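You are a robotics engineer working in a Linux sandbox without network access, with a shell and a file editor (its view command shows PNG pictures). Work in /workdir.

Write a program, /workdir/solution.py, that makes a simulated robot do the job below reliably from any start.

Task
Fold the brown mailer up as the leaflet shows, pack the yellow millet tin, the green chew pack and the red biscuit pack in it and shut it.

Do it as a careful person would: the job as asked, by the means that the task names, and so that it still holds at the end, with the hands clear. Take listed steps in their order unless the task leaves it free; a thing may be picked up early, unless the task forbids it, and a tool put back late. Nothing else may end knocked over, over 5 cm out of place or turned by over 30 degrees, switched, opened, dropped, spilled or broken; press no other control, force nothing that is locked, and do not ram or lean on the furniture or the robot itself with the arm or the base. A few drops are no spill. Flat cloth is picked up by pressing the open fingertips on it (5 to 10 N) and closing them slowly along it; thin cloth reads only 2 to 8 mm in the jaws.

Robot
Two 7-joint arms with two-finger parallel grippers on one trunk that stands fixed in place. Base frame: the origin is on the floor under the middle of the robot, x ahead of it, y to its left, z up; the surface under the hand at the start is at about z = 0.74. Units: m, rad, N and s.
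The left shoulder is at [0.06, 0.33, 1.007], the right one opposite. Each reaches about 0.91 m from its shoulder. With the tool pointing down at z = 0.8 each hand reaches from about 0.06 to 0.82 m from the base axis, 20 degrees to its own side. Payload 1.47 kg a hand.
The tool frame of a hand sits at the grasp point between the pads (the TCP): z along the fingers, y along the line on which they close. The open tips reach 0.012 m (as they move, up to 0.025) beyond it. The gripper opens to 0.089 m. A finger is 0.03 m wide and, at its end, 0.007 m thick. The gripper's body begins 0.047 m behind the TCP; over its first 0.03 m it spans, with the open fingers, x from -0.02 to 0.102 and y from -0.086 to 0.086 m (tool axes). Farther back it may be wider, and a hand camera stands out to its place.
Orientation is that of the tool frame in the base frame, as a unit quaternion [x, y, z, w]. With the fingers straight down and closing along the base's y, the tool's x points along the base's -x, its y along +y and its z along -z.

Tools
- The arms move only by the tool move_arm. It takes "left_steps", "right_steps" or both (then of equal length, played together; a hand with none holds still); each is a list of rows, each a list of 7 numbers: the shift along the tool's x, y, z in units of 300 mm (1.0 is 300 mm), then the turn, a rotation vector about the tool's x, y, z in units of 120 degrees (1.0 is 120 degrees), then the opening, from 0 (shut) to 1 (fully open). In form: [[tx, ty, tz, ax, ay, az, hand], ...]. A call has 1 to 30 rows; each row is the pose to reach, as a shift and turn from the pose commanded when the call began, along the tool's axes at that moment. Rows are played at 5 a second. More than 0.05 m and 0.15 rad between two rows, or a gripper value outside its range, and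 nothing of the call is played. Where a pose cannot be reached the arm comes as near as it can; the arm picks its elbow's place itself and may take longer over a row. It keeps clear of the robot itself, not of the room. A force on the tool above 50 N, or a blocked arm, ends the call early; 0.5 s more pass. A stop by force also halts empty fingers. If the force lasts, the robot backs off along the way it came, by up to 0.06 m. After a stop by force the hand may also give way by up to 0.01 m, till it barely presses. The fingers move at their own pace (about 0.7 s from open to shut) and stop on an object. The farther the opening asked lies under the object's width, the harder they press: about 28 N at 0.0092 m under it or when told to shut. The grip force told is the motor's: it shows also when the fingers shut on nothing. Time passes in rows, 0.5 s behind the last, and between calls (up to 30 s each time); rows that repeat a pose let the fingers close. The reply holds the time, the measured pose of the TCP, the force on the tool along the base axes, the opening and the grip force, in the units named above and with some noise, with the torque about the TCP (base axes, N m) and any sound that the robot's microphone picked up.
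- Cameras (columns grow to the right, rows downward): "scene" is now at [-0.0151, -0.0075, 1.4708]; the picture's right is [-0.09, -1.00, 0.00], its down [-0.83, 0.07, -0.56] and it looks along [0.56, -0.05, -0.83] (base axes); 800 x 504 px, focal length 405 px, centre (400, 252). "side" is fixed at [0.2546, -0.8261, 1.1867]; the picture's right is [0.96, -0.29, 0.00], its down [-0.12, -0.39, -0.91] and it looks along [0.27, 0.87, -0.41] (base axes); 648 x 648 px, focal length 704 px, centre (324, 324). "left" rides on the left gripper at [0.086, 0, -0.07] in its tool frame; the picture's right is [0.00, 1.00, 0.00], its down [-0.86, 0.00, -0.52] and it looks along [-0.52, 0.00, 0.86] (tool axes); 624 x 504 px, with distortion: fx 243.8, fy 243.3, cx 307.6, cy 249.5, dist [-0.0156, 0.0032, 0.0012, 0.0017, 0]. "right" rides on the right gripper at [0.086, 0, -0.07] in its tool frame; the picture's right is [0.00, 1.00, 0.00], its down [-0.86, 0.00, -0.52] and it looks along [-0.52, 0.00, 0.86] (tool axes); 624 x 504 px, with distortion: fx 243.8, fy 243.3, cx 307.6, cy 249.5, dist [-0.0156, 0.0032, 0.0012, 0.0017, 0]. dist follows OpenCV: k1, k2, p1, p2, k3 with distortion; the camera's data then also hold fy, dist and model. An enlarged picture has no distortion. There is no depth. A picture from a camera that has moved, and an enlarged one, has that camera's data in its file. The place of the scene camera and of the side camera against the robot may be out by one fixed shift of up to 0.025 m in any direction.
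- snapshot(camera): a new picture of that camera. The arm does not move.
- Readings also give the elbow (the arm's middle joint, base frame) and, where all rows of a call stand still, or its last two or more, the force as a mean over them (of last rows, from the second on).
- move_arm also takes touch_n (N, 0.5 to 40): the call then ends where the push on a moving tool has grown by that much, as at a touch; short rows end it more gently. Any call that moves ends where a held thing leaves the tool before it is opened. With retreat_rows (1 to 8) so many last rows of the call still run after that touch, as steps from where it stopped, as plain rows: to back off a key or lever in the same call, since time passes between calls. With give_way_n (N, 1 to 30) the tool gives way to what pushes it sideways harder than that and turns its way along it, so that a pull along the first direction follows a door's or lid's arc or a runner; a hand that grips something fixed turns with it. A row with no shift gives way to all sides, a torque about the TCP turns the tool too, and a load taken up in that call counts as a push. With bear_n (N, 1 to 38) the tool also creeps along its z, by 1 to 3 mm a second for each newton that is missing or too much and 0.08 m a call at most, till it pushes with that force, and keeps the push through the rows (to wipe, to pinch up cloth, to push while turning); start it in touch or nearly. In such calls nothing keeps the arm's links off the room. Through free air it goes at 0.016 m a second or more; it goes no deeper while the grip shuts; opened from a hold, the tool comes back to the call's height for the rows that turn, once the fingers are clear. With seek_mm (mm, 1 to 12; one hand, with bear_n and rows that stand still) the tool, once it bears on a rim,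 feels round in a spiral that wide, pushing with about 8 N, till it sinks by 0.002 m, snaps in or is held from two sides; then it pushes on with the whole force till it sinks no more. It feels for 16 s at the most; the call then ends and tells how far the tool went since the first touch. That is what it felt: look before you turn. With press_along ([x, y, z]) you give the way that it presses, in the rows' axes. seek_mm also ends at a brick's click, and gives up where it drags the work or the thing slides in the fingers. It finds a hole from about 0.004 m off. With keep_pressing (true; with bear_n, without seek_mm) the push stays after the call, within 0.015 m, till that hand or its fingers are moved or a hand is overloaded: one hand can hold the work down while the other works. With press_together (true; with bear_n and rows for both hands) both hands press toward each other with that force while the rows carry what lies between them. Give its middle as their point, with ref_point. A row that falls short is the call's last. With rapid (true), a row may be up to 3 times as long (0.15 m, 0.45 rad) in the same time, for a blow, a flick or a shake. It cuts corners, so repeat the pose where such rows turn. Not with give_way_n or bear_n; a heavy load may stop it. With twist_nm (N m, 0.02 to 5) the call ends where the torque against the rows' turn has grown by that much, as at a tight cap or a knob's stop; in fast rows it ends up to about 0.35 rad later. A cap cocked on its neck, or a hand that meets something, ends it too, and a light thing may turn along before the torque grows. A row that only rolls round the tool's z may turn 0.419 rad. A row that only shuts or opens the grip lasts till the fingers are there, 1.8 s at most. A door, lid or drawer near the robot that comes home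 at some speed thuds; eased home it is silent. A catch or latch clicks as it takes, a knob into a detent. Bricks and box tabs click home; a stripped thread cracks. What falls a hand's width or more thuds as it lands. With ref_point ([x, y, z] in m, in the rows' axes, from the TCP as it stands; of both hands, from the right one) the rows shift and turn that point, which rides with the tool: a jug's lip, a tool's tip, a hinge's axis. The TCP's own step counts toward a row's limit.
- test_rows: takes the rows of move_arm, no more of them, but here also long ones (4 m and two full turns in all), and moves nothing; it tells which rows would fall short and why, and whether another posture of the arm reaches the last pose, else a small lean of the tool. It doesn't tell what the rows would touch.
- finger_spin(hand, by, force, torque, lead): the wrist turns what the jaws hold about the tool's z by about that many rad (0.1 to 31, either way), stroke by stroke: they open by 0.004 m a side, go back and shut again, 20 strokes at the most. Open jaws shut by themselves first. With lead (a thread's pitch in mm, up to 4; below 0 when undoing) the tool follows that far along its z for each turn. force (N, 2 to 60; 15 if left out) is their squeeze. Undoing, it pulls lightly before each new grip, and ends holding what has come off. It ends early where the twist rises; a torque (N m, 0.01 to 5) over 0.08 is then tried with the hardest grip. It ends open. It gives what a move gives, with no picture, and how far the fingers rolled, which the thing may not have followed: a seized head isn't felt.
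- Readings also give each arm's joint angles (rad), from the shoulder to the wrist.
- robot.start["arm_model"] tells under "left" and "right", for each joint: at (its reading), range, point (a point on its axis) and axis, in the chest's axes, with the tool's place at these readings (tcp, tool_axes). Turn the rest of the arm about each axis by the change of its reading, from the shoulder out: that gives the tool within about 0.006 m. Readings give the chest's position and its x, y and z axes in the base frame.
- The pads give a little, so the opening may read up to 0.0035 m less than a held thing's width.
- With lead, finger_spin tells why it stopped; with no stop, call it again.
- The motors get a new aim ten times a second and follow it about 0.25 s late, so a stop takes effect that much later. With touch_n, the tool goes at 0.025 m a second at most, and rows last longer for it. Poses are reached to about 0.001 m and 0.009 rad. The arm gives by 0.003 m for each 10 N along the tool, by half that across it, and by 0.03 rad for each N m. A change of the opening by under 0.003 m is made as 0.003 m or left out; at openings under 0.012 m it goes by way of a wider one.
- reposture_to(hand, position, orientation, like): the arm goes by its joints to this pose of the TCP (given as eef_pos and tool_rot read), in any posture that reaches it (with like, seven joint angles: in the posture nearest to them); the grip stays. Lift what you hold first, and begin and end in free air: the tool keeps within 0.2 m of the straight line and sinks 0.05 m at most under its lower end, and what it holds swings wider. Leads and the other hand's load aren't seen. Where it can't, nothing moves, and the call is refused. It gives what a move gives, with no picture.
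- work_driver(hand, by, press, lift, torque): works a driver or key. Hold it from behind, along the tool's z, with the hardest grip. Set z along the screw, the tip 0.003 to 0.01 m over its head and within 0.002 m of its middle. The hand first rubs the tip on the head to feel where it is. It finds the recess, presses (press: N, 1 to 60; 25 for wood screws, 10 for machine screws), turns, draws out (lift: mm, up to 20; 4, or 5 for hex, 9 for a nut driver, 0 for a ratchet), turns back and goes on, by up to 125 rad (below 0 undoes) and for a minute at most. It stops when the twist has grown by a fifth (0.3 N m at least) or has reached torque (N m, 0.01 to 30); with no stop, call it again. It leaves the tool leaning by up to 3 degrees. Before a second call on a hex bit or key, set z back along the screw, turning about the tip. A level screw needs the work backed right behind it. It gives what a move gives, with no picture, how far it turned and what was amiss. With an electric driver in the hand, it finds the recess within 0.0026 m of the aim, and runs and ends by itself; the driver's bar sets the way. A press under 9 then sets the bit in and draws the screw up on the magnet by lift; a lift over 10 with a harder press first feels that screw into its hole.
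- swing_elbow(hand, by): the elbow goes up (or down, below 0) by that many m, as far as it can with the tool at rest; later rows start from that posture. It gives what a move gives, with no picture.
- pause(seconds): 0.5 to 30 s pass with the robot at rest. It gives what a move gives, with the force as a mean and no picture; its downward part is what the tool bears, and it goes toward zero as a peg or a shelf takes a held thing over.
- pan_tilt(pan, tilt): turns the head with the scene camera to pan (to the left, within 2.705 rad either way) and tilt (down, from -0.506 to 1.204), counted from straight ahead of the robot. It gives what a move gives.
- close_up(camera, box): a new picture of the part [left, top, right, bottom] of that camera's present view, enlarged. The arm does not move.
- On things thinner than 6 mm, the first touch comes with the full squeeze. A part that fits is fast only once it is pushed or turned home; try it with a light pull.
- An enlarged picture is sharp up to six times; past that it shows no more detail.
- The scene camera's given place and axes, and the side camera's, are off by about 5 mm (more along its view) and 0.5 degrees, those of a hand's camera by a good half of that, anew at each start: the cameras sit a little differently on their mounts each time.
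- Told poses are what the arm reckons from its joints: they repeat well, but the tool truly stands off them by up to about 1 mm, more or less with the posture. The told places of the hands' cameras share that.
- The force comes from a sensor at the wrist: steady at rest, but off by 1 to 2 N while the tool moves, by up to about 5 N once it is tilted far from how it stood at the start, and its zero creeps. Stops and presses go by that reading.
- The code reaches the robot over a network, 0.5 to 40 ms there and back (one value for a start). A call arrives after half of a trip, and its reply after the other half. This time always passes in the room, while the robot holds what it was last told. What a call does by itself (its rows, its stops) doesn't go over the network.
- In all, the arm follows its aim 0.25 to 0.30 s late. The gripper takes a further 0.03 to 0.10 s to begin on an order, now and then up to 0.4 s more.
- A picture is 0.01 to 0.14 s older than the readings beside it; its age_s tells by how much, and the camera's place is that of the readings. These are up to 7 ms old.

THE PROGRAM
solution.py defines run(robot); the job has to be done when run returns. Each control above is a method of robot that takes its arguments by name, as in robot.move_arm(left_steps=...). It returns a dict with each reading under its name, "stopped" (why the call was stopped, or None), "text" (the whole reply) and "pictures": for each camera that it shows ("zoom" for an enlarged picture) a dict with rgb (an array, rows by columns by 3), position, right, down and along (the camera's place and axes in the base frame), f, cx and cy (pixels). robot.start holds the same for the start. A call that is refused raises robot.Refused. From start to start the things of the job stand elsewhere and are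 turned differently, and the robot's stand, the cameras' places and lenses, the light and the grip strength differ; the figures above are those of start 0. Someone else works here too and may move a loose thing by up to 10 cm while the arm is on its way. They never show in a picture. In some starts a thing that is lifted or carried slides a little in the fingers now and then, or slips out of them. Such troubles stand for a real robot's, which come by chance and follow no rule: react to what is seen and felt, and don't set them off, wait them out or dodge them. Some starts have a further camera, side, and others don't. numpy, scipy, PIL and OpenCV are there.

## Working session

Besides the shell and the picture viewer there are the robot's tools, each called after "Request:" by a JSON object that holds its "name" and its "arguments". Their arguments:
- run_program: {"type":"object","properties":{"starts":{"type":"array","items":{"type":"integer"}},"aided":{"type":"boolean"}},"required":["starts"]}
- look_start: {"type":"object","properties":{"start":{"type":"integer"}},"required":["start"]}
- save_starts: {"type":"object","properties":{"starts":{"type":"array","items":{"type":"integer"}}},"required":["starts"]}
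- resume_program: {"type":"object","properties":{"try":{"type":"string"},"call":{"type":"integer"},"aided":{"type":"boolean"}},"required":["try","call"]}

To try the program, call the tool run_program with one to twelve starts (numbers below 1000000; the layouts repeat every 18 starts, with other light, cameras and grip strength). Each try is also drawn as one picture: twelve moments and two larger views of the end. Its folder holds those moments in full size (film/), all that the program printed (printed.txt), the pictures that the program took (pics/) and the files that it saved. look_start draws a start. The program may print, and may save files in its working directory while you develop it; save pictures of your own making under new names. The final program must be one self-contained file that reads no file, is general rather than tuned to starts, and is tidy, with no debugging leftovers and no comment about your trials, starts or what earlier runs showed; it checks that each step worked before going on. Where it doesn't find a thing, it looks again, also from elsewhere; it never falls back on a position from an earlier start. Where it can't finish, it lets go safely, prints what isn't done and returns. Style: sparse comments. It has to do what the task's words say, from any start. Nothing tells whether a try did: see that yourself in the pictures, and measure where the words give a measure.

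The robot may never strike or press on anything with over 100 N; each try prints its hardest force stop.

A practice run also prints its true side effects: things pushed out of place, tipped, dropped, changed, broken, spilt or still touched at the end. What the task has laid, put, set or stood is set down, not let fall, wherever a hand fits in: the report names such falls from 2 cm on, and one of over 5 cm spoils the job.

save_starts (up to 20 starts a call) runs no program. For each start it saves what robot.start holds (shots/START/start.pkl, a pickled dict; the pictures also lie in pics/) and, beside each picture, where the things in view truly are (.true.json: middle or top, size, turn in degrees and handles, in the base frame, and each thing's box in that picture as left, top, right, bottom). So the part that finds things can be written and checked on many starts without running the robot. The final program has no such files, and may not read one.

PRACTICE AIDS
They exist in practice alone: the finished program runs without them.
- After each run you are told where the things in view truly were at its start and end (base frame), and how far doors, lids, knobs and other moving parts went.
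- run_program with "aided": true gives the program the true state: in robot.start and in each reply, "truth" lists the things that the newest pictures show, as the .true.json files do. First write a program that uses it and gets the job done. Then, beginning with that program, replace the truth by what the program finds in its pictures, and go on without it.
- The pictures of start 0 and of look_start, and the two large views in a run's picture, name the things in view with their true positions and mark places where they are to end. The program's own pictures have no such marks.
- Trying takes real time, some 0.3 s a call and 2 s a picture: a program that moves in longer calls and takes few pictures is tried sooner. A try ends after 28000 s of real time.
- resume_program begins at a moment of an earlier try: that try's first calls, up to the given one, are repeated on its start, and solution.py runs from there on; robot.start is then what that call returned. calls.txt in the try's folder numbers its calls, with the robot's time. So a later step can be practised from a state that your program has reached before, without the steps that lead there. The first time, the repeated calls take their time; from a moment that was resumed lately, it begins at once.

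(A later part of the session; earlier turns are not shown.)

Request:
{"name": "run_program", "arguments": {"starts": [181,184,185,187,188,190,192,193,194,197], "aided": true}}

```text
start 181: the program ran to its end; ended at 826 s after 426 calls; force stops 0; side effects: none; picture: runs/056_start181/film.png
truly, at the start (base frame, m): brown mailer middle [0.512, -0.081, 0.741], turned -59.0 degrees; yellow millet tin middle [0.528, 0.185, 0.748], turned 78.0 degrees; brown mailer inside top [0.516, -0.079, 0.743], turned -59.0 degrees; green chew pack middle [0.645, -0.358, 0.748], turned 148.0 degrees; red biscuit pack middle [0.742, -0.332, 0.748], turned -37.0 degrees; brown mailer left wall top middle [0.426, 0.063, 0.741], turned to 0.0 degrees (shut 90.0, open 0.0); brown mailer left inner wall middle [0.408, 0.094, 0.741], turned to 0.0 degrees (shut 90.0, open 0.0); brown mailer left outer wall middle [0.445, 0.032, 0.741], turned to -0.0 degrees (shut 90.0, open 0.0); brown mailer left back ear middle [0.527, 0.067, 0.741], turned to 0.0 degrees (shut 90.0, open 0.0); brown mailer left front ear middle [0.375, -0.023, 0.741], turned to -0.0 degrees (shut 90.0, open 0.0); brown mailer left lid wing middle [0.608, 0.106, 0.741], turned to 0.0 degrees (shut 90.0, open 0.0); brown mailer back wall middle [0.589, -0.035, 0.741], turned to -0.0 degrees (shut 90.0, open 0.0); brown mailer front wall middle [0.436, -0.127, 0.741], turned to 0.0 degrees (shut 90.0, open 0.0); brown mailer lid middle [0.665, 0.01, 0.741], turned to -0.0 degrees (shut 90.0, open 0.0); brown mailer right front ear middle [0.498, -0.229, 0.741], turned to -0.0 degrees (shut 90.0, open 0.0); brown mailer tuck flap middle [0.737, 0.053, 0.741], turned to -0.0 degrees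 (shut 90.0, open 0.0)
truly, at the end (base frame, m): brown mailer middle [0.506, -0.002, 0.741], turned -90.0 degrees; yellow millet tin middle [0.509, -0.006, 0.751], turned -102.0 degrees; brown mailer inside top [0.51, -0.002, 0.743], turned -90.0 degrees; green chew pack middle [0.504, -0.061, 0.751], turned -1.0 degrees; red biscuit pack middle [0.506, 0.055, 0.751], turned 180.0 degrees; brown mailer right wall top middle [0.505, -0.097, 0.808], turned to 90.0 degrees (shut 90.0, open 0.0); brown mailer left wall top middle [0.506, 0.093, 0.808], turned to 88.0 degrees (shut 90.0, open 0.0); brown mailer right front ear middle [0.473, -0.097, 0.773], turned to 89.5 degrees (shut 90.0, open 0.0); brown mailer right outer wall middle [0.505, -0.101, 0.775], turned to 89.6 degrees (shut 90.0, open 0.0); brown mailer right lid wing middle [0.505, -0.089, 0.783], turned to 90.4 degrees (shut 90.0, open 0.0); brown mailer left front ear middle [0.474, 0.093, 0.773], turned to 89.5 degrees (shut 90.0, open 0.0); brown mailer left outer wall middle [0.506, 0.096, 0.775], turned to 89.6 degrees (shut 90.0, open 0.0); brown mailer left lid wing middle [0.507, 0.085, 0.783], turned to 89.6 degrees (shut 90.0, open 0.0); brown mailer right inner wall middle [0.505, -0.094, 0.775], turned to 89.3 degrees (shut 90.0, open 0.0); brown mailer left inner wall middle [0.506, 0.089, 0.775], turned to 91.3 degrees (shut 90.0, open 0.0); brown mailer right back ear middle [0.536, -0.097, 0.773], turned to 89.5 degrees (shut 90.0, open 0.0)
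truly, parts that move: brown mailer left wall top turns from 90 (shut) to 0 (open) degrees: 0 at the start, -0.6 to 93.9 on the way, 88 at the end; brown mailer left inner wall turns from 90 (shut) to 0 (open) degrees: 0 at the start, 0 to 109.7 on the way, 91.3 at the end; brown mailer left outer wall turns from 90 (shut) to 0 (open) degrees: -0 at the start, -0.2 to 90.4 on the way, 89.6 at the end; brown mailer left back ear turns from 90 (shut) to 0 (open) degrees: 0 at the start, -14 to 161.4 on the way, 89.5 at the end; brown mailer left front ear turns from 90 (shut) to 0 (open) degrees: -0 at the start, -15.5 to 169 on the way, 89.5 at the end; brown mailer left lid wing turns from 90 (shut) to 0 (open) degrees: 0 at the start, 0 to 172 on the way, 89.6 at the end; brown mailer back wall turns from 90 (shut) to 0 (open) degrees: -0 at the start, -0 to 143.6 on the way, 91.1 at the end; brown mailer front wall turns from 90 (shut) to 0 (open) degrees: 0 at the start, 0 to 144.6 on the way, 89.3 at the end
0@20 1@62 2@115 3@155 4@184 5@206 6@229 7@263 8@289 9@310 10@333 11@354 12@374 13@399 The mailer is folded, packed and shut.
END 426  [array([59. , -1.4, 11. ]), array([-57.,   0.,  11.]), array([ 4. ,  3.4, 11. ])]

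start 184: the program ran to its end; ended at 833 s after 433 calls; force stops 0; side effects: none; picture: runs/056_start184/film.png
truly, at the start (base frame, m): brown mailer middle [0.493, 0.005, 0.741], turned -80.0 degrees; yellow millet tin middle [0.658, 0.289, 0.748], turned -5.0 degrees; brown mailer inside top [0.497, 0.005, 0.743], turned -80.0 degrees; green chew pack middle [0.63, -0.179, 0.748], turned 116.0 degrees; red biscuit pack middle [0.618, -0.366, 0.748], turned -173.0 degrees; brown mailer right front ear middle [0.427, -0.129, 0.741], turned to -0.0 degrees (shut 90.0, open 0.0); brown mailer right wall top middle [0.522, -0.161, 0.741], turned to 0.0 degrees (shut 90.0, open 0.0); brown mailer right inner wall middle [0.528, -0.196, 0.741], turned to 0.0 degrees (shut 90.0, open 0.0); brown mailer right outer wall middle [0.516, -0.125, 0.741], turned to -0.0 degrees (shut 90.0, open 0.0); brown mailer left outer wall middle [0.471, 0.134, 0.741], turned to -0.0 degrees (shut 90.0, open 0.0); brown mailer left wall top middle [0.464, 0.17, 0.741], turned to 0.0 degrees (shut 90.0, open 0.0); brown mailer left front ear middle [0.386, 0.108, 0.741], turned to -0.0 degrees (shut 90.0, open 0.0); brown mailer left inner wall middle [0.458, 0.205, 0.741], turned to 0.0 degrees (shut 90.0, open 0.0); brown mailer front wall middle [0.405, -0.01, 0.741], turned to 0.0 degrees (shut 90.0, open 0.0); brown mailer left back ear middle [0.559, 0.138, 0.741], turned to 0.0 degrees (shut 90.0, open 0.0); brown mailer right back ear middle [0.601, -0.098, 0.741], turned to 0.0 degrees (shut 90.0, open 0.0)
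truly, at the end (base frame, m): brown mailer middle [0.512, -0.007, 0.741], turned -88.0 degrees; yellow millet tin middle [0.505, -0.011, 0.751], turned 174.0 degrees; brown mailer inside top [0.516, -0.007, 0.743], turned -88.0 degrees; green chew pack middle [0.514, -0.068, 0.751], turned 180.0 degrees; red biscuit pack middle [0.509, 0.05, 0.751], turned 4.0 degrees; brown mailer right wall top middle [0.515, -0.103, 0.807], turned to 90.4 degrees (shut 90.0, open 0.0); brown mailer left wall top middle [0.508, 0.088, 0.808], turned to 88.7 degrees (shut 90.0, open 0.0); brown mailer right front ear middle [0.483, -0.104, 0.773], turned to 89.5 degrees (shut 90.0, open 0.0); brown mailer right outer wall middle [0.515, -0.106, 0.775], turned to 89.6 degrees (shut 90.0, open 0.0); brown mailer right lid wing middle [0.515, -0.094, 0.783], turned to 90.6 degrees (shut 90.0, open 0.0); brown mailer right inner wall middle [0.515, -0.099, 0.775], turned to 89.0 degrees (shut 90.0, open 0.0); brown mailer left front ear middle [0.476, 0.086, 0.773], turned to 89.5 degrees (shut 90.0, open 0.0); brown mailer left outer wall middle [0.508, 0.091, 0.775], turned to 89.6 degrees (shut 90.0, open 0.0); brown mailer left lid wing middle [0.509, 0.08, 0.783], turned to 89.5 degrees (shut 90.0, open 0.0); brown mailer left inner wall middle [0.508, 0.084, 0.775], turned to 90.7 degrees (shut 90.0, open 0.0); brown mailer right back ear middle [0.546, -0.101, 0.773], turned to 89.5 degrees (shut 90.0, open 0.0)
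truly, parts that move: brown mailer right front ear turns from 90 (shut) to 0 (open) degrees: -0 at the start, -15.8 to 167.8 on the way, 89.5 at the end; brown mailer right wall top turns from 90 (shut) to 0 (open) degrees: 0 at the start, 0 to 99.4 on the way, 90.4 at the end; brown mailer right inner wall turns from 90 (shut) to 0 (open) degrees: 0 at the start, -0.1 to 109.7 on the way, 89 at the end; brown mailer right outer wall turns from 90 (shut) to 0 (open) degrees: -0 at the start, -0 to 90.4 on the way, 89.6 at the end; brown mailer left outer wall turns from 90 (shut) to 0 (open) degrees: -0 at the start, -0.5 to 90.4 on the way, 89.6 at the end; brown mailer left wall top turns from 90 (shut) to 0 (open) degrees: 0 at the start, -0.6 to 96.8 on the way, 88.7 at the end; brown mailer left front ear turns from 90 (shut) to 0 (open) degrees: -0 at the start, -15.8 to 169.1 on the way, 89.5 at the end; brown mailer left inner wall turns from 90 (shut) to 0 (open) degrees: 0 at the start, 0 to 107.6 on the way, 90.7 at the end
0@20 1@69 2@118 3@153 4@182 5@204 6@227 7@262 8@289 9@312 10@335 11@356 #376 look v53 0.93 at 507,3,-90 err[-0.9  1.4]/-1.8  | Rwing=90
12@376 #380 look v54 0.96 at 506,1,-92 err[-0.8 -0.4]/-1.7  | 
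13@401 The mailer is folded, packed and shut.
END 433  [array([60.7,  0.2, 11. ]), array([-57.4,  -0.6,  11. ]), array([ 3.4, -6.8, 11. ])]

start 185: the program ran to its end; ended at 1040 s after 557 calls; force stops 0; side effects: none; picture: runs/056_start185/film.png
truly, at the start (base frame, m): brown mailer middle [0.557, -0.012, 0.741], turned -50.0 degrees; yellow millet tin middle [0.484, 0.37, 0.748], turned 56.0 degrees; brown mailer inside top [0.56, -0.009, 0.743], turned -50.0 degrees; green chew pack middle [0.596, -0.335, 0.748], turned 160.0 degrees; red biscuit pack middle [0.744, -0.271, 0.748], turned 94.0 degrees; brown mailer left wall top middle [0.449, 0.116, 0.741], turned to -0.0 degrees (shut 90.0, open 0.0); brown mailer left outer wall middle [0.472, 0.089, 0.741], turned to -0.0 degrees (shut 90.0, open 0.0); brown mailer left inner wall middle [0.426, 0.144, 0.741], turned to 0.0 degrees (shut 90.0, open 0.0); brown mailer left front ear middle [0.412, 0.023, 0.741], turned to -0.0 degrees (shut 90.0, open 0.0); brown mailer left back ear middle [0.547, 0.137, 0.741], turned to 0.0 degrees (shut 90.0, open 0.0); brown mailer right front ear middle [0.567, -0.161, 0.741], turned to -0.0 degrees (shut 90.0, open 0.0); brown mailer right inner wall middle [0.688, -0.168, 0.741], turned to 0.0 degrees (shut 90.0, open 0.0); brown mailer right wall top middle [0.665, -0.14, 0.741], turned to 0.0 degrees (shut 90.0, open 0.0); brown mailer front wall middle [0.489, -0.07, 0.741], turned to 0.0 degrees (shut 90.0, open 0.0); brown mailer right outer wall middle [0.642, -0.112, 0.741], turned to -0.0 degrees (shut 90.0, open 0.0); brown mailer back wall middle [0.626, 0.046, 0.741], turned to -0.0 degrees (shut 90.0, open 0.0)
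truly, at the end (base frame, m): brown mailer middle [0.505, -0.039, 0.741], turned -87.0 degrees; yellow millet tin middle [0.506, -0.04, 0.751], turned -125.0 degrees; brown mailer inside top [0.509, -0.038, 0.743], turned -87.0 degrees; green chew pack middle [0.512, -0.103, 0.751], turned 4.0 degrees; red biscuit pack middle [0.508, 0.03, 0.751], turned -177.0 degrees; brown mailer right wall top middle [0.51, -0.134, 0.807], turned to 90.6 degrees (shut 90.0, open 0.0); brown mailer right lid wing middle [0.509, -0.125, 0.793], turned to 90.2 degrees (shut 90.0, open 0.0); brown mailer right front ear middle [0.479, -0.135, 0.773], turned to 89.5 degrees (shut 90.0, open 0.0); brown mailer right outer wall middle [0.511, -0.137, 0.775], turned to 89.6 degrees (shut 90.0, open 0.0); brown mailer right inner wall middle [0.51, -0.13, 0.775], turned to 88.8 degrees (shut 90.0, open 0.0); brown mailer right back ear middle [0.542, -0.132, 0.774], turned to 89.5 degrees (shut 90.0, open 0.0); brown mailer left wall top middle [0.5, 0.056, 0.808], turned to 86.1 degrees (shut 90.0, open 0.0); brown mailer lid middle [0.509, -0.038, 0.817], turned to 81.2 degrees (shut 90.0, open 0.0); brown mailer tuck flap middle [0.453, -0.041, 0.797], turned to 96.4 degrees (shut 90.0, open 0.0); brown mailer left lid wing middle [0.5, 0.049, 0.793], turned to 88.9 degrees (shut 90.0, open 0.0); brown mailer left outer wall middle [0.5, 0.06, 0.775], turned to 89.6 degrees (shut 90.0, open 0.0)
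truly, parts that move: brown mailer left wall top turns from 90 (shut) to 0 (open) degrees: -0 at the start, -0.5 to 92.4 on the way, 86.1 at the end; brown mailer left outer wall turns from 90 (shut) to 0 (open) degrees: -0 at the start, -0 to 90.4 on the way, 89.6 at the end; brown mailer left inner wall turns from 90 (shut) to 0 (open) degrees: 0 at the start, 0 to 109.5 on the way, 93.2 at the end; brown mailer left front ear turns from 90 (shut) to 0 (open) degrees: -0 at the start, -2.4 to 167.5 on the way, 89.5 at the end; brown mailer left back ear turns from 90 (shut) to 0 (open) degrees: 0 at the start, -15.5 to 158.6 on the way, 89.5 at the end; brown mailer right front ear turns from 90 (shut) to 0 (open) degrees: -0 at the start, -2.4 to 168 on the way, 89.5 at the end; brown mailer right inner wall turns from 90 (shut) to 0 (open) degrees: 0 at the start, 0 to 109 on the way, 88.8 at the end; brown mailer right wall top turns from 90 (shut) to 0 (open) degrees: 0 at the start, 0 to 99.4 on the way, 90.6 at the end
0@20 1@42 2@101 #138 look v16 0.94 at 475,-42,-88 err[-0.4 -5.2]/0.8  | back=48
3@138 4@168 5@190 6@213 7@248 8@276 9@297 packing the red biscuit pack: stopped in row 6 (right hand): the held thing left the tool; the commanded pose is now the measured one
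10@328 11@351 12@371 13@396 13@428 #439 look v53 0.97 at 512,-15,-89 err[-1.6  0.2]/0.6 flap=81/97 | 
13@460 #471 look v55 0.98 at 511,-23,-88 err[-1.6  0.5]/0.7 flap=81/97 | 
13@492 #503 look v57 0.98 at 509,-30,-88 err[-1.5  0.7]/0.4 flap=78/97 | 
13@525 #536 look v59 0.98 at 506,-37,-86 err[-1.8  0.6]/0.8 flap=78/97 | 
#557 look v60 0.98 at 506,-37,-86 err[-1.6  0.5]/0.5 flap=81/96 | lid=81 flap=81
Stopped, as shutting the lid does not work. Not done: shutting the lid.
END 557 Ltop=86 Linner=93 lid=81 flap=96 [array([64.6,  3.1, 11. ]), array([-68.4,   6.5,  11. ]), array([ 1.4,  0.6, 11. ])]

start 187: the program ran to its end; ended at 818 s after 431 calls; force stops 0; side effects: none; picture: runs/056_start187/film.png
truly, at the start (base frame, m): brown mailer middle [0.515, -0.006, 0.741], turned -66.0 degrees; yellow millet tin middle [0.573, 0.291, 0.748], turned -142.0 degrees; brown mailer inside top [0.519, -0.004, 0.743], turned -66.0 degrees; green chew pack middle [0.472, -0.36, 0.748], turned 119.0 degrees; red biscuit pack middle [0.747, -0.187, 0.748], turned 3.0 degrees; brown mailer left outer wall middle [0.462, 0.114, 0.741], turned to -0.0 degrees (shut 90.0, open 0.0); brown mailer left wall top middle [0.447, 0.147, 0.741], turned to 0.0 degrees (shut 90.0, open 0.0); brown mailer left inner wall middle [0.432, 0.18, 0.741], turned to 0.0 degrees (shut 90.0, open 0.0); brown mailer left front ear middle [0.386, 0.068, 0.741], turned to -0.0 degrees (shut 90.0, open 0.0); brown mailer left back ear middle [0.547, 0.14, 0.741], turned to 0.0 degrees (shut 90.0, open 0.0); brown mailer front wall middle [0.434, -0.042, 0.741], turned to 0.0 degrees (shut 90.0, open 0.0); brown mailer back wall middle [0.597, 0.031, 0.741], turned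 to -0.0 degrees (shut 90.0, open 0.0); brown mailer left lid wing middle [0.632, 0.168, 0.741], turned to 0.0 degrees (shut 90.0, open 0.0); brown mailer right front ear middle [0.484, -0.152, 0.741], turned to -0.0 degrees (shut 90.0, open 0.0); brown mailer lid middle [0.677, 0.066, 0.741], turned to -0.0 degrees (shut 90.0, open 0.0); brown mailer right outer wall middle [0.569, -0.126, 0.741], turned to -0.0 degrees (shut 90.0, open 0.0)
truly, at the end (base frame, m): brown mailer middle [0.506, 0.002, 0.741], turned -89.0 degrees; yellow millet tin middle [0.508, -0.002, 0.751], turned 36.0 degrees; brown mailer inside top [0.51, 0.002, 0.743], turned -89.0 degrees; green chew pack middle [0.504, -0.058, 0.751], turned 179.0 degrees; red biscuit pack middle [0.504, 0.059, 0.751], turned -179.0 degrees; brown mailer left wall top middle [0.505, 0.097, 0.808], turned to 89.1 degrees (shut 90.0, open 0.0); brown mailer right wall top middle [0.506, -0.093, 0.807], turned to 91.1 degrees (shut 90.0, open 0.0); brown mailer left front ear middle [0.473, 0.097, 0.773], turned to 89.5 degrees (shut 90.0, open 0.0); brown mailer left outer wall middle [0.505, 0.1, 0.775], turned to 89.6 degrees (shut 90.0, open 0.0); brown mailer left lid wing middle [0.505, 0.089, 0.783], turned to 90.2 degrees (shut 90.0, open 0.0); brown mailer right front ear middle [0.475, -0.094, 0.773], turned to 89.5 degrees (shut 90.0, open 0.0); brown mailer right outer wall middle [0.506, -0.097, 0.775], turned to 89.6 degrees (shut 90.0, open 0.0); brown mailer right lid wing middle [0.506, -0.085, 0.783], turned to 90.4 degrees (shut 90.0, open 0.0); brown mailer left inner wall middle [0.505, 0.093, 0.775], turned to 90.2 degrees (shut 90.0, open 0.0); brown mailer right inner wall middle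 [0.506, -0.09, 0.775], turned to 88.2 degrees (shut 90.0, open 0.0); brown mailer left back ear middle [0.535, 0.097, 0.773], turned to 89.5 degrees (shut 90.0, open 0.0)
truly, parts that move: brown mailer left outer wall turns from 90 (shut) to 0 (open) degrees: -0 at the start, -0.7 to 90.4 on the way, 89.6 at the end; brown mailer left wall top turns from 90 (shut) to 0 (open) degrees: 0 at the start, -0.5 to 97.4 on the way, 89.1 at the end; brown mailer left inner wall turns from 90 (shut) to 0 (open) degrees: 0 at the start, 0 to 109.2 on the way, 90.2 at the end; brown mailer left front ear turns from 90 (shut) to 0 (open) degrees: -0 at the start, -13.4 to 167.8 on the way, 89.5 at the end; brown mailer left back ear turns from 90 (shut) to 0 (open) degrees: 0 at the start, -14.8 to 159.4 on the way, 89.5 at the end; brown mailer front wall turns from 90 (shut) to 0 (open) degrees: 0 at the start, 0 to 143.5 on the way, 89.2 at the end; brown mailer back wall turns from 90 (shut) to 0 (open) degrees: -0 at the start, -0 to 144 on the way, 91.1 at the end; brown mailer left lid wing turns from 90 (shut) to 0 (open) degrees: 0 at the start, -0.3 to 172 on the way, 90.2 at the end
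0@20 1@62 2@119 3@156 4@185 5@207 6@230 7@265 8@293 9@316 10@339 11@360 12@380 13@405 The mailer is folded, packed and shut.
END 431  [array([59.6, -2.2, 11. ]), array([-57.3,  -1.1,  11. ]), array([ 3.7,  2.3, 11. ])]

start 188: the program ran to its end; ended at 867 s after 478 calls; force stops 0; side effects: none; picture: runs/056_start188/film.png
truly, at the start (base frame, m): brown mailer middle [0.523, 0.06, 0.741], turned -113.0 degrees; yellow millet tin middle [0.472, 0.36, 0.748], turned -4.0 degrees; brown mailer inside top [0.527, 0.058, 0.743], turned -113.0 degrees; green chew pack middle [0.633, -0.251, 0.748], turned -168.0 degrees; red biscuit pack middle [0.712, -0.283, 0.748], turned -92.0 degrees; brown mailer left front ear middle [0.489, 0.205, 0.741], turned to -0.0 degrees (shut 90.0, open 0.0); brown mailer left outer wall middle [0.575, 0.181, 0.741], turned to -0.0 degrees (shut 90.0, open 0.0); brown mailer left wall top middle [0.589, 0.214, 0.741], turned to 0.0 degrees (shut 90.0, open 0.0); brown mailer left inner wall middle [0.603, 0.247, 0.741], turned to 0.0 degrees (shut 90.0, open 0.0); brown mailer front wall middle [0.441, 0.095, 0.741], turned to 0.0 degrees (shut 90.0, open 0.0); brown mailer left back ear middle [0.651, 0.135, 0.741], turned to 0.0 degrees (shut 90.0, open 0.0); brown mailer back wall middle [0.605, 0.024, 0.741], turned to -0.0 degrees (shut 90.0, open 0.0); brown mailer right front ear middle [0.395, -0.016, 0.741], turned to -0.0 degrees (shut 90.0, open 0.0); brown mailer left lid wing middle [0.73, 0.092, 0.741], turned to 0.0 degrees (shut 90.0, open 0.0); brown mailer right outer wall middle [0.471, -0.061, 0.741], turned to -0.0 degrees (shut 90.0, open 0.0); brown mailer lid middle [0.686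, -0.01, 0.741], turned to -0.0 degrees (shut 90.0, open 0.0)
truly, at the end (base frame, m): brown mailer middle [0.512, -0.015, 0.741], turned -89.0 degrees; yellow millet tin middle [0.511, -0.019, 0.751], turned 171.0 degrees; brown mailer inside top [0.516, -0.015, 0.743], turned -89.0 degrees; green chew pack middle [0.513, -0.081, 0.751], turned 1.0 degrees; red biscuit pack middle [0.51, 0.047, 0.751], turned 2.0 degrees; brown mailer right wall top middle [0.513, -0.11, 0.807], turned to 90.8 degrees (shut 90.0, open 0.0); brown mailer left wall top middle [0.511, 0.08, 0.808], turned to 80.3 degrees (shut 90.0, open 0.0); brown mailer right front ear middle [0.481, -0.111, 0.773], turned to 89.5 degrees (shut 90.0, open 0.0); brown mailer right outer wall middle [0.513, -0.114, 0.775], turned to 89.6 degrees (shut 90.0, open 0.0); brown mailer right lid wing middle [0.514, -0.102, 0.782], turned to 90.0 degrees (shut 90.0, open 0.0); brown mailer right inner wall middle [0.513, -0.107, 0.775], turned to 88.6 degrees (shut 90.0, open 0.0); brown mailer right back ear middle [0.544, -0.11, 0.773], turned to 89.5 degrees (shut 90.0, open 0.0); brown mailer left front ear middle [0.479, 0.08, 0.773], turned to 89.5 degrees (shut 90.0, open 0.0); brown mailer left outer wall middle [0.511, 0.083, 0.775], turned to 89.7 degrees (shut 90.0, open 0.0); brown mailer left lid wing middle [0.511, 0.072, 0.782], turned to 89.5 degrees (shut 90.0, open 0.0); brown mailer left inner wall middle [0.511, 0.076, 0.776], turned to 99.0 degrees (shut 90.0, open 0.0)
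truly, parts that move: brown mailer left front ear turns from 90 (shut) to 0 (open) degrees: -0 at the start, -6.7 to 166.8 on the way, 89.5 at the end; brown mailer left outer wall turns from 90 (shut) to 0 (open) degrees: -0 at the start, -0.1 to 90.4 on the way, 89.7 at the end; brown mailer left wall top turns from 90 (shut) to 0 (open) degrees: 0 at the start, -0.6 to 92.8 on the way, 80.3 at the end; brown mailer left inner wall turns from 90 (shut) to 0 (open) degrees: 0 at the start, 0 to 112.5 on the way, 99 at the end; brown mailer front wall turns from 90 (shut) to 0 (open) degrees: 0 at the start, 0 to 140.4 on the way, 89.2 at the end; brown mailer left back ear turns from 90 (shut) to 0 (open) degrees: 0 at the start, -15 to 161.5 on the way, 89.5 at the end; brown mailer back wall turns from 90 (shut) to 0 (open) degrees: -0 at the start, -0 to 144.1 on the way, 91.1 at the end; brown mailer right front ear turns from 90 (shut) to 0 (open) degrees: -0 at the start, -6.7 to 167.9 on the way, 89.5 at the end
0@20 1@62 #111 look v20 0.93 at 454,-20,-89 err[-0.1 -3.6]/0.2  | front=48
2@111 #149 look v22 0.93 at 452,-22,-89 err[ 1.5 -5.3]/0.8  | back=45
3@149 #154 look v23 0.93 at 453,-21,-89 err[ 0.7 -4. ]/-0.1  | back=42 front=48
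4@179 5@201 6@224 7@282 8@310 9@331 packing the red biscuit pack: stopped in row 11 (right hand): the held thing left the tool; the commanded pose is now the measured one
9@357 10@378 11@401 12@421 13@446 The mailer is folded, packed and shut.
END 478 Ltop=80 Linner=99 [array([66. ,  0.3, 11. ]), array([-62. ,  -1.4,  11. ]), array([ 4., -1., 11.])]

start 190: the program ran to its end; ended at 822 s after 431 calls; force stops 0; side effects: none; picture: runs/056_start190/film.png
truly, at the start (base frame, m): brown mailer middle [0.442, -0.078, 0.741], turned -70.0 degrees; yellow millet tin middle [0.678, 0.356, 0.748], turned 87.0 degrees; brown mailer inside top [0.446, -0.077, 0.743], turned -70.0 degrees; green chew pack middle [0.648, -0.248, 0.748], turned 0.0 degrees; red biscuit pack middle [0.603, -0.378, 0.748], turned 39.0 degrees; brown mailer left inner wall middle [0.372, 0.113, 0.741], turned to 0.0 degrees (shut 90.0, open 0.0); brown mailer left wall top middle [0.384, 0.079, 0.741], turned to 0.0 degrees (shut 90.0, open 0.0); brown mailer left back ear middle [0.484, 0.065, 0.741], turned to 0.0 degrees (shut 90.0, open 0.0); brown mailer left outer wall middle [0.397, 0.045, 0.741], turned to -0.0 degrees (shut 90.0, open 0.0); brown mailer left lid wing middle [0.571, 0.087, 0.741], turned to 0.0 degrees (shut 90.0, open 0.0); brown mailer left front ear middle [0.318, 0.004, 0.741], turned to -0.0 degrees (shut 90.0, open 0.0); brown mailer back wall middle [0.526, -0.047, 0.741], turned to -0.0 degrees (shut 90.0, open 0.0); brown mailer lid middle [0.609, -0.017, 0.741], turned to -0.0 degrees (shut 90.0, open 0.0); brown mailer front wall middle [0.358, -0.109, 0.741], turned to 0.0 degrees (shut 90.0, open 0.0); brown mailer tuck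 flap middle [0.688, 0.012, 0.741], turned to -0.0 degrees (shut 90.0, open 0.0)
truly, at the end (base frame, m): brown mailer middle [0.507, -0.006, 0.741], turned -90.0 degrees; yellow millet tin middle [0.509, -0.009, 0.751], turned -100.0 degrees; brown mailer inside top [0.511, -0.006, 0.743], turned -90.0 degrees; green chew pack middle [0.506, -0.067, 0.751], turned 179.0 degrees; red biscuit pack middle [0.506, 0.05, 0.751], turned -179.0 degrees; brown mailer right wall top middle [0.507, -0.102, 0.808], turned to 90.1 degrees (shut 90.0, open 0.0); brown mailer left wall top middle [0.508, 0.089, 0.808], turned to 85.1 degrees (shut 90.0, open 0.0); brown mailer right front ear middle [0.475, -0.101, 0.773], turned to 89.5 degrees (shut 90.0, open 0.0); brown mailer right outer wall middle [0.507, -0.105, 0.775], turned to 89.6 degrees (shut 90.0, open 0.0); brown mailer right lid wing middle [0.508, -0.093, 0.781], turned to 89.9 degrees (shut 90.0, open 0.0); brown mailer right inner wall middle [0.507, -0.098, 0.775], turned to 89.3 degrees (shut 90.0, open 0.0); brown mailer left front ear middle [0.476, 0.089, 0.773], turned to 89.5 degrees (shut 90.0, open 0.0); brown mailer left outer wall middle [0.508, 0.092, 0.775], turned to 89.6 degrees (shut 90.0, open 0.0); brown mailer left lid wing middle [0.509, 0.081, 0.781], turned to 89.8 degrees (shut 90.0, open 0.0); brown mailer left inner wall middle [0.508, 0.085, 0.776], turned to 94.3 degrees (shut 90.0, open 0.0); brown mailer right back ear middle [0.538, -0.101, 0.773], turned to 89.5 degrees (shut 90.0, open 0.0)
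truly, parts that move: brown mailer left inner wall turns from 90 (shut) to 0 (open) degrees: 0 at the start, 0 to 110.1 on the way, 94.3 at the end; brown mailer left wall top turns from 90 (shut) to 0 (open) degrees: 0 at the start, -0.5 to 93.5 on the way, 85.1 at the end; brown mailer left back ear turns from 90 (shut) to 0 (open) degrees: 0 at the start, -13.2 to 159.3 on the way, 89.5 at the end; brown mailer left outer wall turns from 90 (shut) to 0 (open) degrees: -0 at the start, -0 to 90.4 on the way, 89.6 at the end; brown mailer left lid wing turns from 90 (shut) to 0 (open) degrees: 0 at the start, -0.4 to 172 on the way, 89.8 at the end; brown mailer left front ear turns from 90 (shut) to 0 (open) degrees: -0 at the start, -8.6 to 168.2 on the way, 89.5 at the end; brown mailer back wall turns from 90 (shut) to 0 (open) degrees: -0 at the start, -0 to 143.3 on the way, 91.1 at the end; brown mailer lid turns from 90 (shut) to 0 (open) degrees: -0 at the start, -4.2 to 90.9 on the way, 90.9 at the end
0@20 1@42 2@88 3@147 4@175 5@197 6@220 7@258 8@285 9@306 10@329 11@360 12@380 #384 look v49 0.96 at 504,2,-92 err[-0.4  0.2]/-1.6  | 
13@405 The mailer is folded, packed and shut.
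END 431 Linner=94 Ltop=85 [array([60.7, -1. , 11. ]), array([-56.3,  -1.6,  11. ]), array([ 2.7,  1.7, 11. ])]

start 192: the program ran to its end; ended at 851 s after 456 calls; force stops 0; side effects: none; picture: runs/056_start192/film.png
truly, at the start (base frame, m): brown mailer middle [0.462, 0.097, 0.741], turned -92.0 degrees; yellow millet tin middle [0.645, 0.334, 0.748], turned 94.0 degrees; brown mailer inside top [0.466, 0.097, 0.743], turned -92.0 degrees; green chew pack middle [0.524, -0.31, 0.748], turned -95.0 degrees; red biscuit pack middle [0.674, -0.143, 0.748], turned -121.0 degrees; brown mailer left back ear middle [0.555, 0.214, 0.741], turned to 0.0 degrees (shut 90.0, open 0.0); brown mailer left outer wall middle [0.467, 0.229, 0.741], turned to -0.0 degrees (shut 90.0, open 0.0); brown mailer left wall top middle [0.469, 0.265, 0.741], turned to 0.0 degrees (shut 90.0, open 0.0); brown mailer left lid wing middle [0.644, 0.202, 0.741], turned to 0.0 degrees (shut 90.0, open 0.0); brown mailer left inner wall middle [0.47, 0.301, 0.741], turned to 0.0 degrees (shut 90.0, open 0.0); brown mailer back wall middle [0.552, 0.094, 0.741], turned to -0.0 degrees (shut 90.0, open 0.0); brown mailer right inner wall middle [0.454, -0.106, 0.741], turned to 0.0 degrees (shut 90.0, open 0.0); brown mailer right wall top middle [0.455, -0.07, 0.741], turned to 0.0 degrees (shut 90.0, open 0.0); brown mailer lid middle [0.639, 0.09, 0.741], turned to -0.0 degrees (shut 90.0, open 0.0); brown mailer right outer wall middle [0.457, -0.034, 0.741], turned to -0.0 degrees (shut 90.0, open 0.0); brown mailer left front ear middle [0.379, 0.221, 0.741], turned to -0.0 degrees (shut 90.0, open 0.0)
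truly, at the end (base frame, m): brown mailer middle [0.514, -0.003, 0.741], turned -88.0 degrees; yellow millet tin middle [0.519, -0.006, 0.751], turned -98.0 degrees; brown mailer inside top [0.518, -0.003, 0.743], turned -88.0 degrees; green chew pack middle [0.515, -0.064, 0.751], turned 2.0 degrees; red biscuit pack middle [0.512, 0.054, 0.751], turned 2.0 degrees; brown mailer right wall top middle [0.518, -0.099, 0.807], turned to 91.1 degrees (shut 90.0, open 0.0); brown mailer left wall top middle [0.51, 0.092, 0.808], turned to 88.1 degrees (shut 90.0, open 0.0); brown mailer right front ear middle [0.486, -0.1, 0.773], turned to 89.5 degrees (shut 90.0, open 0.0); brown mailer right outer wall middle [0.518, -0.102, 0.775], turned to 89.6 degrees (shut 90.0, open 0.0); brown mailer right lid wing middle [0.518, -0.09, 0.782], turned to 90.1 degrees (shut 90.0, open 0.0); brown mailer left front ear middle [0.478, 0.09, 0.773], turned to 89.5 degrees (shut 90.0, open 0.0); brown mailer left outer wall middle [0.51, 0.095, 0.775], turned to 89.6 degrees (shut 90.0, open 0.0); brown mailer right inner wall middle [0.518, -0.095, 0.775], turned to 88.3 degrees (shut 90.0, open 0.0); brown mailer left lid wing middle [0.511, 0.084, 0.782], turned to 90.0 degrees (shut 90.0, open 0.0); brown mailer left inner wall middle [0.51, 0.088, 0.775], turned to 91.3 degrees (shut 90.0, open 0.0); brown mailer right back ear middle [0.548, -0.097, 0.773], turned to 89.5 degrees (shut 90.0, open 0.0)
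truly, parts that move: brown mailer left back ear turns from 90 (shut) to 0 (open) degrees: 0 at the start, -13.8 to 160 on the way, 89.5 at the end; brown mailer left outer wall turns from 90 (shut) to 0 (open) degrees: -0 at the start, -0.3 to 90.4 on the way, 89.6 at the end; brown mailer left wall top turns from 90 (shut) to 0 (open) degrees: 0 at the start, -0.5 to 95.5 on the way, 88.1 at the end; brown mailer left lid wing turns from 90 (shut) to 0 (open) degrees: 0 at the start, 0 to 172 on the way, 90 at the end; brown mailer left inner wall turns from 90 (shut) to 0 (open) degrees: 0 at the start, 0 to 110 on the way, 91.3 at the end; brown mailer back wall turns from 90 (shut) to 0 (open) degrees: -0 at the start, -0 to 143.6 on the way, 91.1 at the end; brown mailer right inner wall turns from 90 (shut) to 0 (open) degrees: 0 at the start, 0 to 109.1 on the way, 88.3 at the end; brown mailer right wall top turns from 90 (shut) to 0 (open) degrees: 0 at the start, 0 to 99.4 on the way, 91.1 at the end
0@20 1@76 2@126 3@164 4@193 5@215 6@238 7@273 8@300 9@331 10@358 11@379 12@399 13@424 The mailer is folded, packed and shut.
END 456  [array([60.7, -1.5, 11. ]), array([-57.4,   0.3,  11. ]), array([ 2.9,  4.9, 11. ])]

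start 193: the program ran to its end; ended at 831 s after 431 calls; force stops 0; side effects: none; picture: runs/056_start193/film.png
truly, at the start (base frame, m): brown mailer middle [0.467, -0.12, 0.741], turned -88.0 degrees; yellow millet tin middle [0.666, 0.159, 0.748], turned 112.0 degrees; brown mailer inside top [0.471, -0.12, 0.743], turned -88.0 degrees; green chew pack middle [0.511, -0.449, 0.748], turned 156.0 degrees; red biscuit pack middle [0.633, -0.32, 0.748], turned -28.0 degrees; brown mailer left wall top middle [0.462, 0.048, 0.741], turned to 0.0 degrees (shut 90.0, open 0.0); brown mailer left outer wall middle [0.463, 0.012, 0.741], turned to -0.0 degrees (shut 90.0, open 0.0); brown mailer left inner wall middle [0.461, 0.084, 0.741], turned to 0.0 degrees (shut 90.0, open 0.0); brown mailer left front ear middle [0.376, -0.002, 0.741], turned to -0.0 degrees (shut 90.0, open 0.0); brown mailer left back ear middle [0.552, 0.003, 0.741], turned to 0.0 degrees (shut 90.0, open 0.0); brown mailer right inner wall middle [0.474, -0.323, 0.741], turned to 0.0 degrees (shut 90.0, open 0.0); brown mailer right wall top middle [0.472, -0.288, 0.741], turned to 0.0 degrees (shut 90.0, open 0.0); brown mailer right outer wall middle [0.471, -0.251, 0.741], turned to -0.0 degrees (shut 90.0, open 0.0); brown mailer right front ear middle [0.383, -0.242, 0.741], turned to -0.0 degrees (shut 90.0, open 0.0); brown mailer front wall middle [0.378, -0.122, 0.741], turned to 0.0 degrees (shut 90.0, open 0.0); brown mailer left lid wing middle [0.641, -0.003, 0.741], turned to 0.0 degrees (shut 90.0, open 0.0)
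truly, at the end (base frame, m): brown mailer middle [0.508, -0.008, 0.741], turned -90.0 degrees; yellow millet tin middle [0.513, -0.01, 0.751], turned -71.0 degrees; brown mailer inside top [0.512, -0.008, 0.743], turned -90.0 degrees; green chew pack middle [0.511, -0.068, 0.751], turned -1.0 degrees; red biscuit pack middle [0.508, 0.05, 0.751], turned -179.0 degrees; brown mailer right wall top middle [0.507, -0.104, 0.808], turned to 90.0 degrees (shut 90.0, open 0.0); brown mailer left wall top middle [0.508, 0.087, 0.808], turned to 87.1 degrees (shut 90.0, open 0.0); brown mailer right front ear middle [0.475, -0.103, 0.773], turned to 89.5 degrees (shut 90.0, open 0.0); brown mailer right outer wall middle [0.507, -0.107, 0.775], turned to 89.6 degrees (shut 90.0, open 0.0); brown mailer right lid wing middle [0.508, -0.095, 0.782], turned to 90.0 degrees (shut 90.0, open 0.0); brown mailer right inner wall middle [0.507, -0.1, 0.775], turned to 89.4 degrees (shut 90.0, open 0.0); brown mailer left front ear middle [0.477, 0.087, 0.773], turned to 89.5 degrees (shut 90.0, open 0.0); brown mailer left outer wall middle [0.508, 0.09, 0.775], turned to 89.6 degrees (shut 90.0, open 0.0); brown mailer right back ear middle [0.538, -0.104, 0.773], turned to 89.5 degrees (shut 90.0, open 0.0); brown mailer left lid wing middle [0.509, 0.079, 0.782], turned to 90.0 degrees (shut 90.0, open 0.0); brown mailer left inner wall middle [0.508, 0.083, 0.775], turned to 92.3 degrees (shut 90.0, open 0.0)
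truly, parts that move: brown mailer left wall top turns from 90 (shut) to 0 (open) degrees: 0 at the start, -0.5 to 93.4 on the way, 87.1 at the end; brown mailer left outer wall turns from 90 (shut) to 0 (open) degrees: -0 at the start, -0.2 to 90.4 on the way, 89.6 at the end; brown mailer left inner wall turns from 90 (shut) to 0 (open) degrees: 0 at the start, 0 to 107.5 on the way, 92.3 at the end; brown mailer left front ear turns from 90 (shut) to 0 (open) degrees: -0 at the start, -14.7 to 167.2 on the way, 89.5 at the end; brown mailer left back ear turns from 90 (shut) to 0 (open) degrees: 0 at the start, -14.5 to 160.2 on the way, 89.5 at the end; brown mailer right inner wall turns from 90 (shut) to 0 (open) degrees: 0 at the start, -0.1 to 108.8 on the way, 89.4 at the end; brown mailer right wall top turns from 90 (shut) to 0 (open) degrees: 0 at the start, 0 to 99.4 on the way, 90 at the end; brown mailer right outer wall turns from 90 (shut) to 0 (open) degrees: -0 at the start, -0 to 90.4 on the way, 89.6 at the end
0@20 1@63 2@108 3@148 creasing the long walls: it found no way there; nothing moved
4@179 5@203 6@226 7@261 8@288 9@309 10@332 11@353 12@373 #377 look v54 0.95 at 505,2,-94 err[-2.4  0. ]/-1.6  | 
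13@398 The mailer is folded, packed and shut.
END 430  [array([59.6,  3.6, 11. ]), array([-58.3,   0. ,  11. ]), array([ 1.6,  5.3, 11. ])]

start 194: the program ran to its end; ended at 838 s after 438 calls; force stops 0; side effects: none; picture: runs/056_start194/film.png
truly, at the start (base frame, m): brown mailer middle [0.541, 0.049, 0.741], turned -20.0 degrees; yellow millet tin middle [0.503, 0.408, 0.748], turned 16.0 degrees; brown mailer inside top [0.542, 0.053, 0.743], turned -20.0 degrees; green chew pack middle [0.591, -0.259, 0.748], turned 139.0 degrees; red biscuit pack middle [0.686, -0.194, 0.748], turned 99.0 degrees; brown mailer lid middle [0.601, 0.216, 0.741], turned to -0.0 degrees (shut 90.0, open 0.0); brown mailer back wall middle [0.571, 0.134, 0.741], turned to -0.0 degrees (shut 90.0, open 0.0); brown mailer left lid wing middle [0.496, 0.254, 0.741], turned to 0.0 degrees (shut 90.0, open 0.0); brown mailer left back ear middle [0.458, 0.173, 0.741], turned to 0.0 degrees (shut 90.0, open 0.0); brown mailer tuck flap middle [0.629, 0.296, 0.741], turned to -0.0 degrees (shut 90.0, open 0.0); brown mailer right lid wing middle [0.706, 0.179, 0.741], turned to 0.0 degrees (shut 90.0, open 0.0); brown mailer right back ear middle [0.684, 0.092, 0.741], turned to 0.0 degrees (shut 90.0, open 0.0); brown mailer left outer wall middle [0.417, 0.093, 0.741], turned to -0.0 degrees (shut 90.0, open 0.0); brown mailer left wall top middle [0.383, 0.106, 0.741], turned to 0.0 degrees (shut 90.0, open 0.0); brown mailer right outer wall middle [0.665, 0.005, 0.741], turned to -0.0 degrees (shut 90.0, open 0.0); brown mailer left inner wall middle [0.349, 0.118, 0.741], turned to 0.0 degrees (shut 90.0, open 0.0)
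truly, at the end (base frame, m): brown mailer middle [0.511, -0.008, 0.741], turned -90.0 degrees; yellow millet tin middle [0.506, -0.01, 0.751], turned -172.0 degrees; brown mailer inside top [0.515, -0.008, 0.743], turned -90.0 degrees; green chew pack middle [0.511, -0.067, 0.751], turned -1.0 degrees; red biscuit pack middle [0.513, 0.052, 0.751], turned -179.0 degrees; brown mailer right wall top middle [0.511, -0.103, 0.808], turned to 90.4 degrees (shut 90.0, open 0.0); brown mailer left wall top middle [0.511, 0.087, 0.808], turned to 87.0 degrees (shut 90.0, open 0.0); brown mailer right front ear middle [0.479, -0.103, 0.773], turned to 89.5 degrees (shut 90.0, open 0.0); brown mailer right outer wall middle [0.511, -0.107, 0.775], turned to 89.6 degrees (shut 90.0, open 0.0); brown mailer right lid wing middle [0.511, -0.095, 0.782], turned to 90.3 degrees (shut 90.0, open 0.0); brown mailer right inner wall middle [0.511, -0.099, 0.775], turned to 89.0 degrees (shut 90.0, open 0.0); brown mailer left front ear middle [0.479, 0.087, 0.773], turned to 89.5 degrees (shut 90.0, open 0.0); brown mailer left outer wall middle [0.511, 0.091, 0.775], turned to 89.6 degrees (shut 90.0, open 0.0); brown mailer left lid wing middle [0.511, 0.079, 0.783], turned to 89.5 degrees (shut 90.0, open 0.0); brown mailer left inner wall middle [0.511, 0.083, 0.775], turned to 92.4 degrees (shut 90.0, open 0.0); brown mailer right back ear middle [0.542, -0.103, 0.773], turned to 89.5 degrees (shut 90.0, open 0.0)
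truly, parts that move: brown mailer lid turns from 90 (shut) to 0 (open) degrees: -0 at the start, -4.5 to 89.4 on the way, 89.4 at the end; brown mailer back wall turns from 90 (shut) to 0 (open) degrees: -0 at the start, -0 to 144.3 on the way, 91.1 at the end; brown mailer left lid wing turns from 90 (shut) to 0 (open) degrees: 0 at the start, -0.1 to 171.8 on the way, 89.5 at the end; brown mailer left back ear turns from 90 (shut) to 0 (open) degrees: 0 at the start, -15.5 to 160.5 on the way, 89.5 at the end; brown mailer tuck flap turns from 90 (shut) to 0 (open) degrees: -0 at the start, -0 to 113.8 on the way, 90.2 at the end; brown mailer right lid wing turns from 90 (shut) to 0 (open) degrees: 0 at the start, -1.4 to 172 on the way, 90.3 at the end; brown mailer right back ear turns from 90 (shut) to 0 (open) degrees: 0 at the start, -15.5 to 158.7 on the way, 89.5 at the end; brown mailer left outer wall turns from 90 (shut) to 0 (open) degrees: -0 at the start, -0.2 to 90.4 on the way, 89.6 at the end
0@20 1@60 2@126 3@166 4@195 #217 look v28 0.96 at 500,1,-90 err[-0.3 -1.2]/-0.2 RfE=81/88 | back=66 front=81 RbE=87 RfE=81
5@217 6@240 7@275 8@302 9@323 10@346 11@367 12@387 #391 look v55 0.95 at 507,-0,-93 err[-1.7  0.1]/-1.8  | 
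13@412 The mailer is folded, packed and shut.
END 438  [array([59., -0., 11.]), array([-60.,   2.,  11.]), array([ 2., -5., 11.])]

start 197: the program ran to its end; ended at 804 s after 431 calls; force stops 0; side effects: none; picture: runs/056_start197/film.png
truly, at the start (base frame, m): brown mailer middle [0.478, 0.013, 0.741], turned -70.0 degrees; yellow millet tin middle [0.515, 0.312, 0.748], turned 160.0 degrees; brown mailer inside top [0.482, 0.015, 0.743], turned -70.0 degrees; green chew pack middle [0.419, -0.412, 0.748], turned -164.0 degrees; red biscuit pack middle [0.619, -0.319, 0.748], turned 104.0 degrees; brown mailer right front ear middle [0.437, -0.13, 0.741], turned to -0.0 degrees (shut 90.0, open 0.0); brown mailer left front ear middle [0.354, 0.095, 0.741], turned to -0.0 degrees (shut 90.0, open 0.0); brown mailer left outer wall middle [0.433, 0.137, 0.741], turned to -0.0 degrees (shut 90.0, open 0.0); brown mailer left wall top middle [0.42, 0.171, 0.741], turned to 0.0 degrees (shut 90.0, open 0.0); brown mailer right inner wall middle [0.549, -0.177, 0.741], turned to 0.0 degrees (shut 90.0, open 0.0); brown mailer right wall top middle [0.537, -0.144, 0.741], turned to 0.0 degrees (shut 90.0, open 0.0); brown mailer front wall middle [0.395, -0.018, 0.741], turned to 0.0 degrees (shut 90.0, open 0.0); brown mailer right outer wall middle [0.524, -0.11, 0.741], turned to -0.0 degrees (shut 90.0, open 0.0); brown mailer left inner wall middle [0.408, 0.204, 0.741], turned to 0.0 degrees (shut 90.0, open 0.0); brown mailer left back ear middle [0.519, 0.157, 0.741], turned to 0.0 degrees (shut 90.0, open 0.0); brown mailer back wall middle [0.562, 0.045, 0.741], turned to -0.0 degrees (shut 90.0, open 0.0)
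truly, at the end (base frame, m): brown mailer middle [0.505, 0.0, 0.741], turned -90.0 degrees; yellow millet tin middle [0.507, -0.003, 0.751], turned -22.0 degrees; brown mailer inside top [0.509, 0.0, 0.743], turned -90.0 degrees; green chew pack middle [0.507, -0.06, 0.751], turned -2.0 degrees; red biscuit pack middle [0.508, 0.056, 0.751], turned 180.0 degrees; brown mailer right wall top middle [0.504, -0.095, 0.808], turned to 90.3 degrees (shut 90.0, open 0.0); brown mailer left wall top middle [0.505, 0.095, 0.808], turned to 87.7 degrees (shut 90.0, open 0.0); brown mailer right front ear middle [0.473, -0.095, 0.773], turned to 89.5 degrees (shut 90.0, open 0.0); brown mailer left front ear middle [0.473, 0.095, 0.773], turned to 89.5 degrees (shut 90.0, open 0.0); brown mailer right outer wall middle [0.504, -0.099, 0.775], turned to 89.6 degrees (shut 90.0, open 0.0); brown mailer right lid wing middle [0.505, -0.087, 0.783], turned to 90.0 degrees (shut 90.0, open 0.0); brown mailer left outer wall middle [0.505, 0.099, 0.775], turned to 89.6 degrees (shut 90.0, open 0.0); brown mailer left lid wing middle [0.505, 0.087, 0.783], turned to 90.2 degrees (shut 90.0, open 0.0); brown mailer right inner wall middle [0.504, -0.091, 0.775], turned to 89.0 degrees (shut 90.0, open 0.0); brown mailer left inner wall middle [0.505, 0.091, 0.775], turned to 91.7 degrees (shut 90.0, open 0.0); brown mailer right back ear middle [0.535, -0.095, 0.773], turned to 89.5 degrees (shut 90.0, open 0.0)
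truly, parts that move: brown mailer right front ear turns from 90 (shut) to 0 (open) degrees: -0 at the start, -15.2 to 167 on the way, 89.5 at the end; brown mailer left front ear turns from 90 (shut) to 0 (open) degrees: -0 at the start, -15.2 to 167.7 on the way, 89.5 at the end; brown mailer left outer wall turns from 90 (shut) to 0 (open) degrees: -0 at the start, -0.2 to 90.4 on the way, 89.6 at the end; brown mailer left wall top turns from 90 (shut) to 0 (open) degrees: 0 at the start, -0.5 to 93.7 on the way, 87.7 at the end; brown mailer right inner wall turns from 90 (shut) to 0 (open) degrees: 0 at the start, -0.1 to 108 on the way, 89 at the end; brown mailer right wall top turns from 90 (shut) to 0 (open) degrees: 0 at the start, 0 to 99.4 on the way, 90.3 at the end; brown mailer front wall turns from 90 (shut) to 0 (open) degrees: 0 at the start, 0 to 144.5 on the way, 89.3 at the end; brown mailer right outer wall turns from 90 (shut) to 0 (open) degrees: -0 at the start, -0.1 to 90.4 on the way, 89.6 at the end
0@20 1@61 2@115 3@151 4@180 5@202 6@225 7@260 8@287 9@316 10@339 11@360 12@380 13@405 The mailer is folded, packed and shut.
END 431  [array([60. ,  2.6, 11. ]), array([-56.,   3.,  11.]), array([ 3. ,  2.3, 11. ])]
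```

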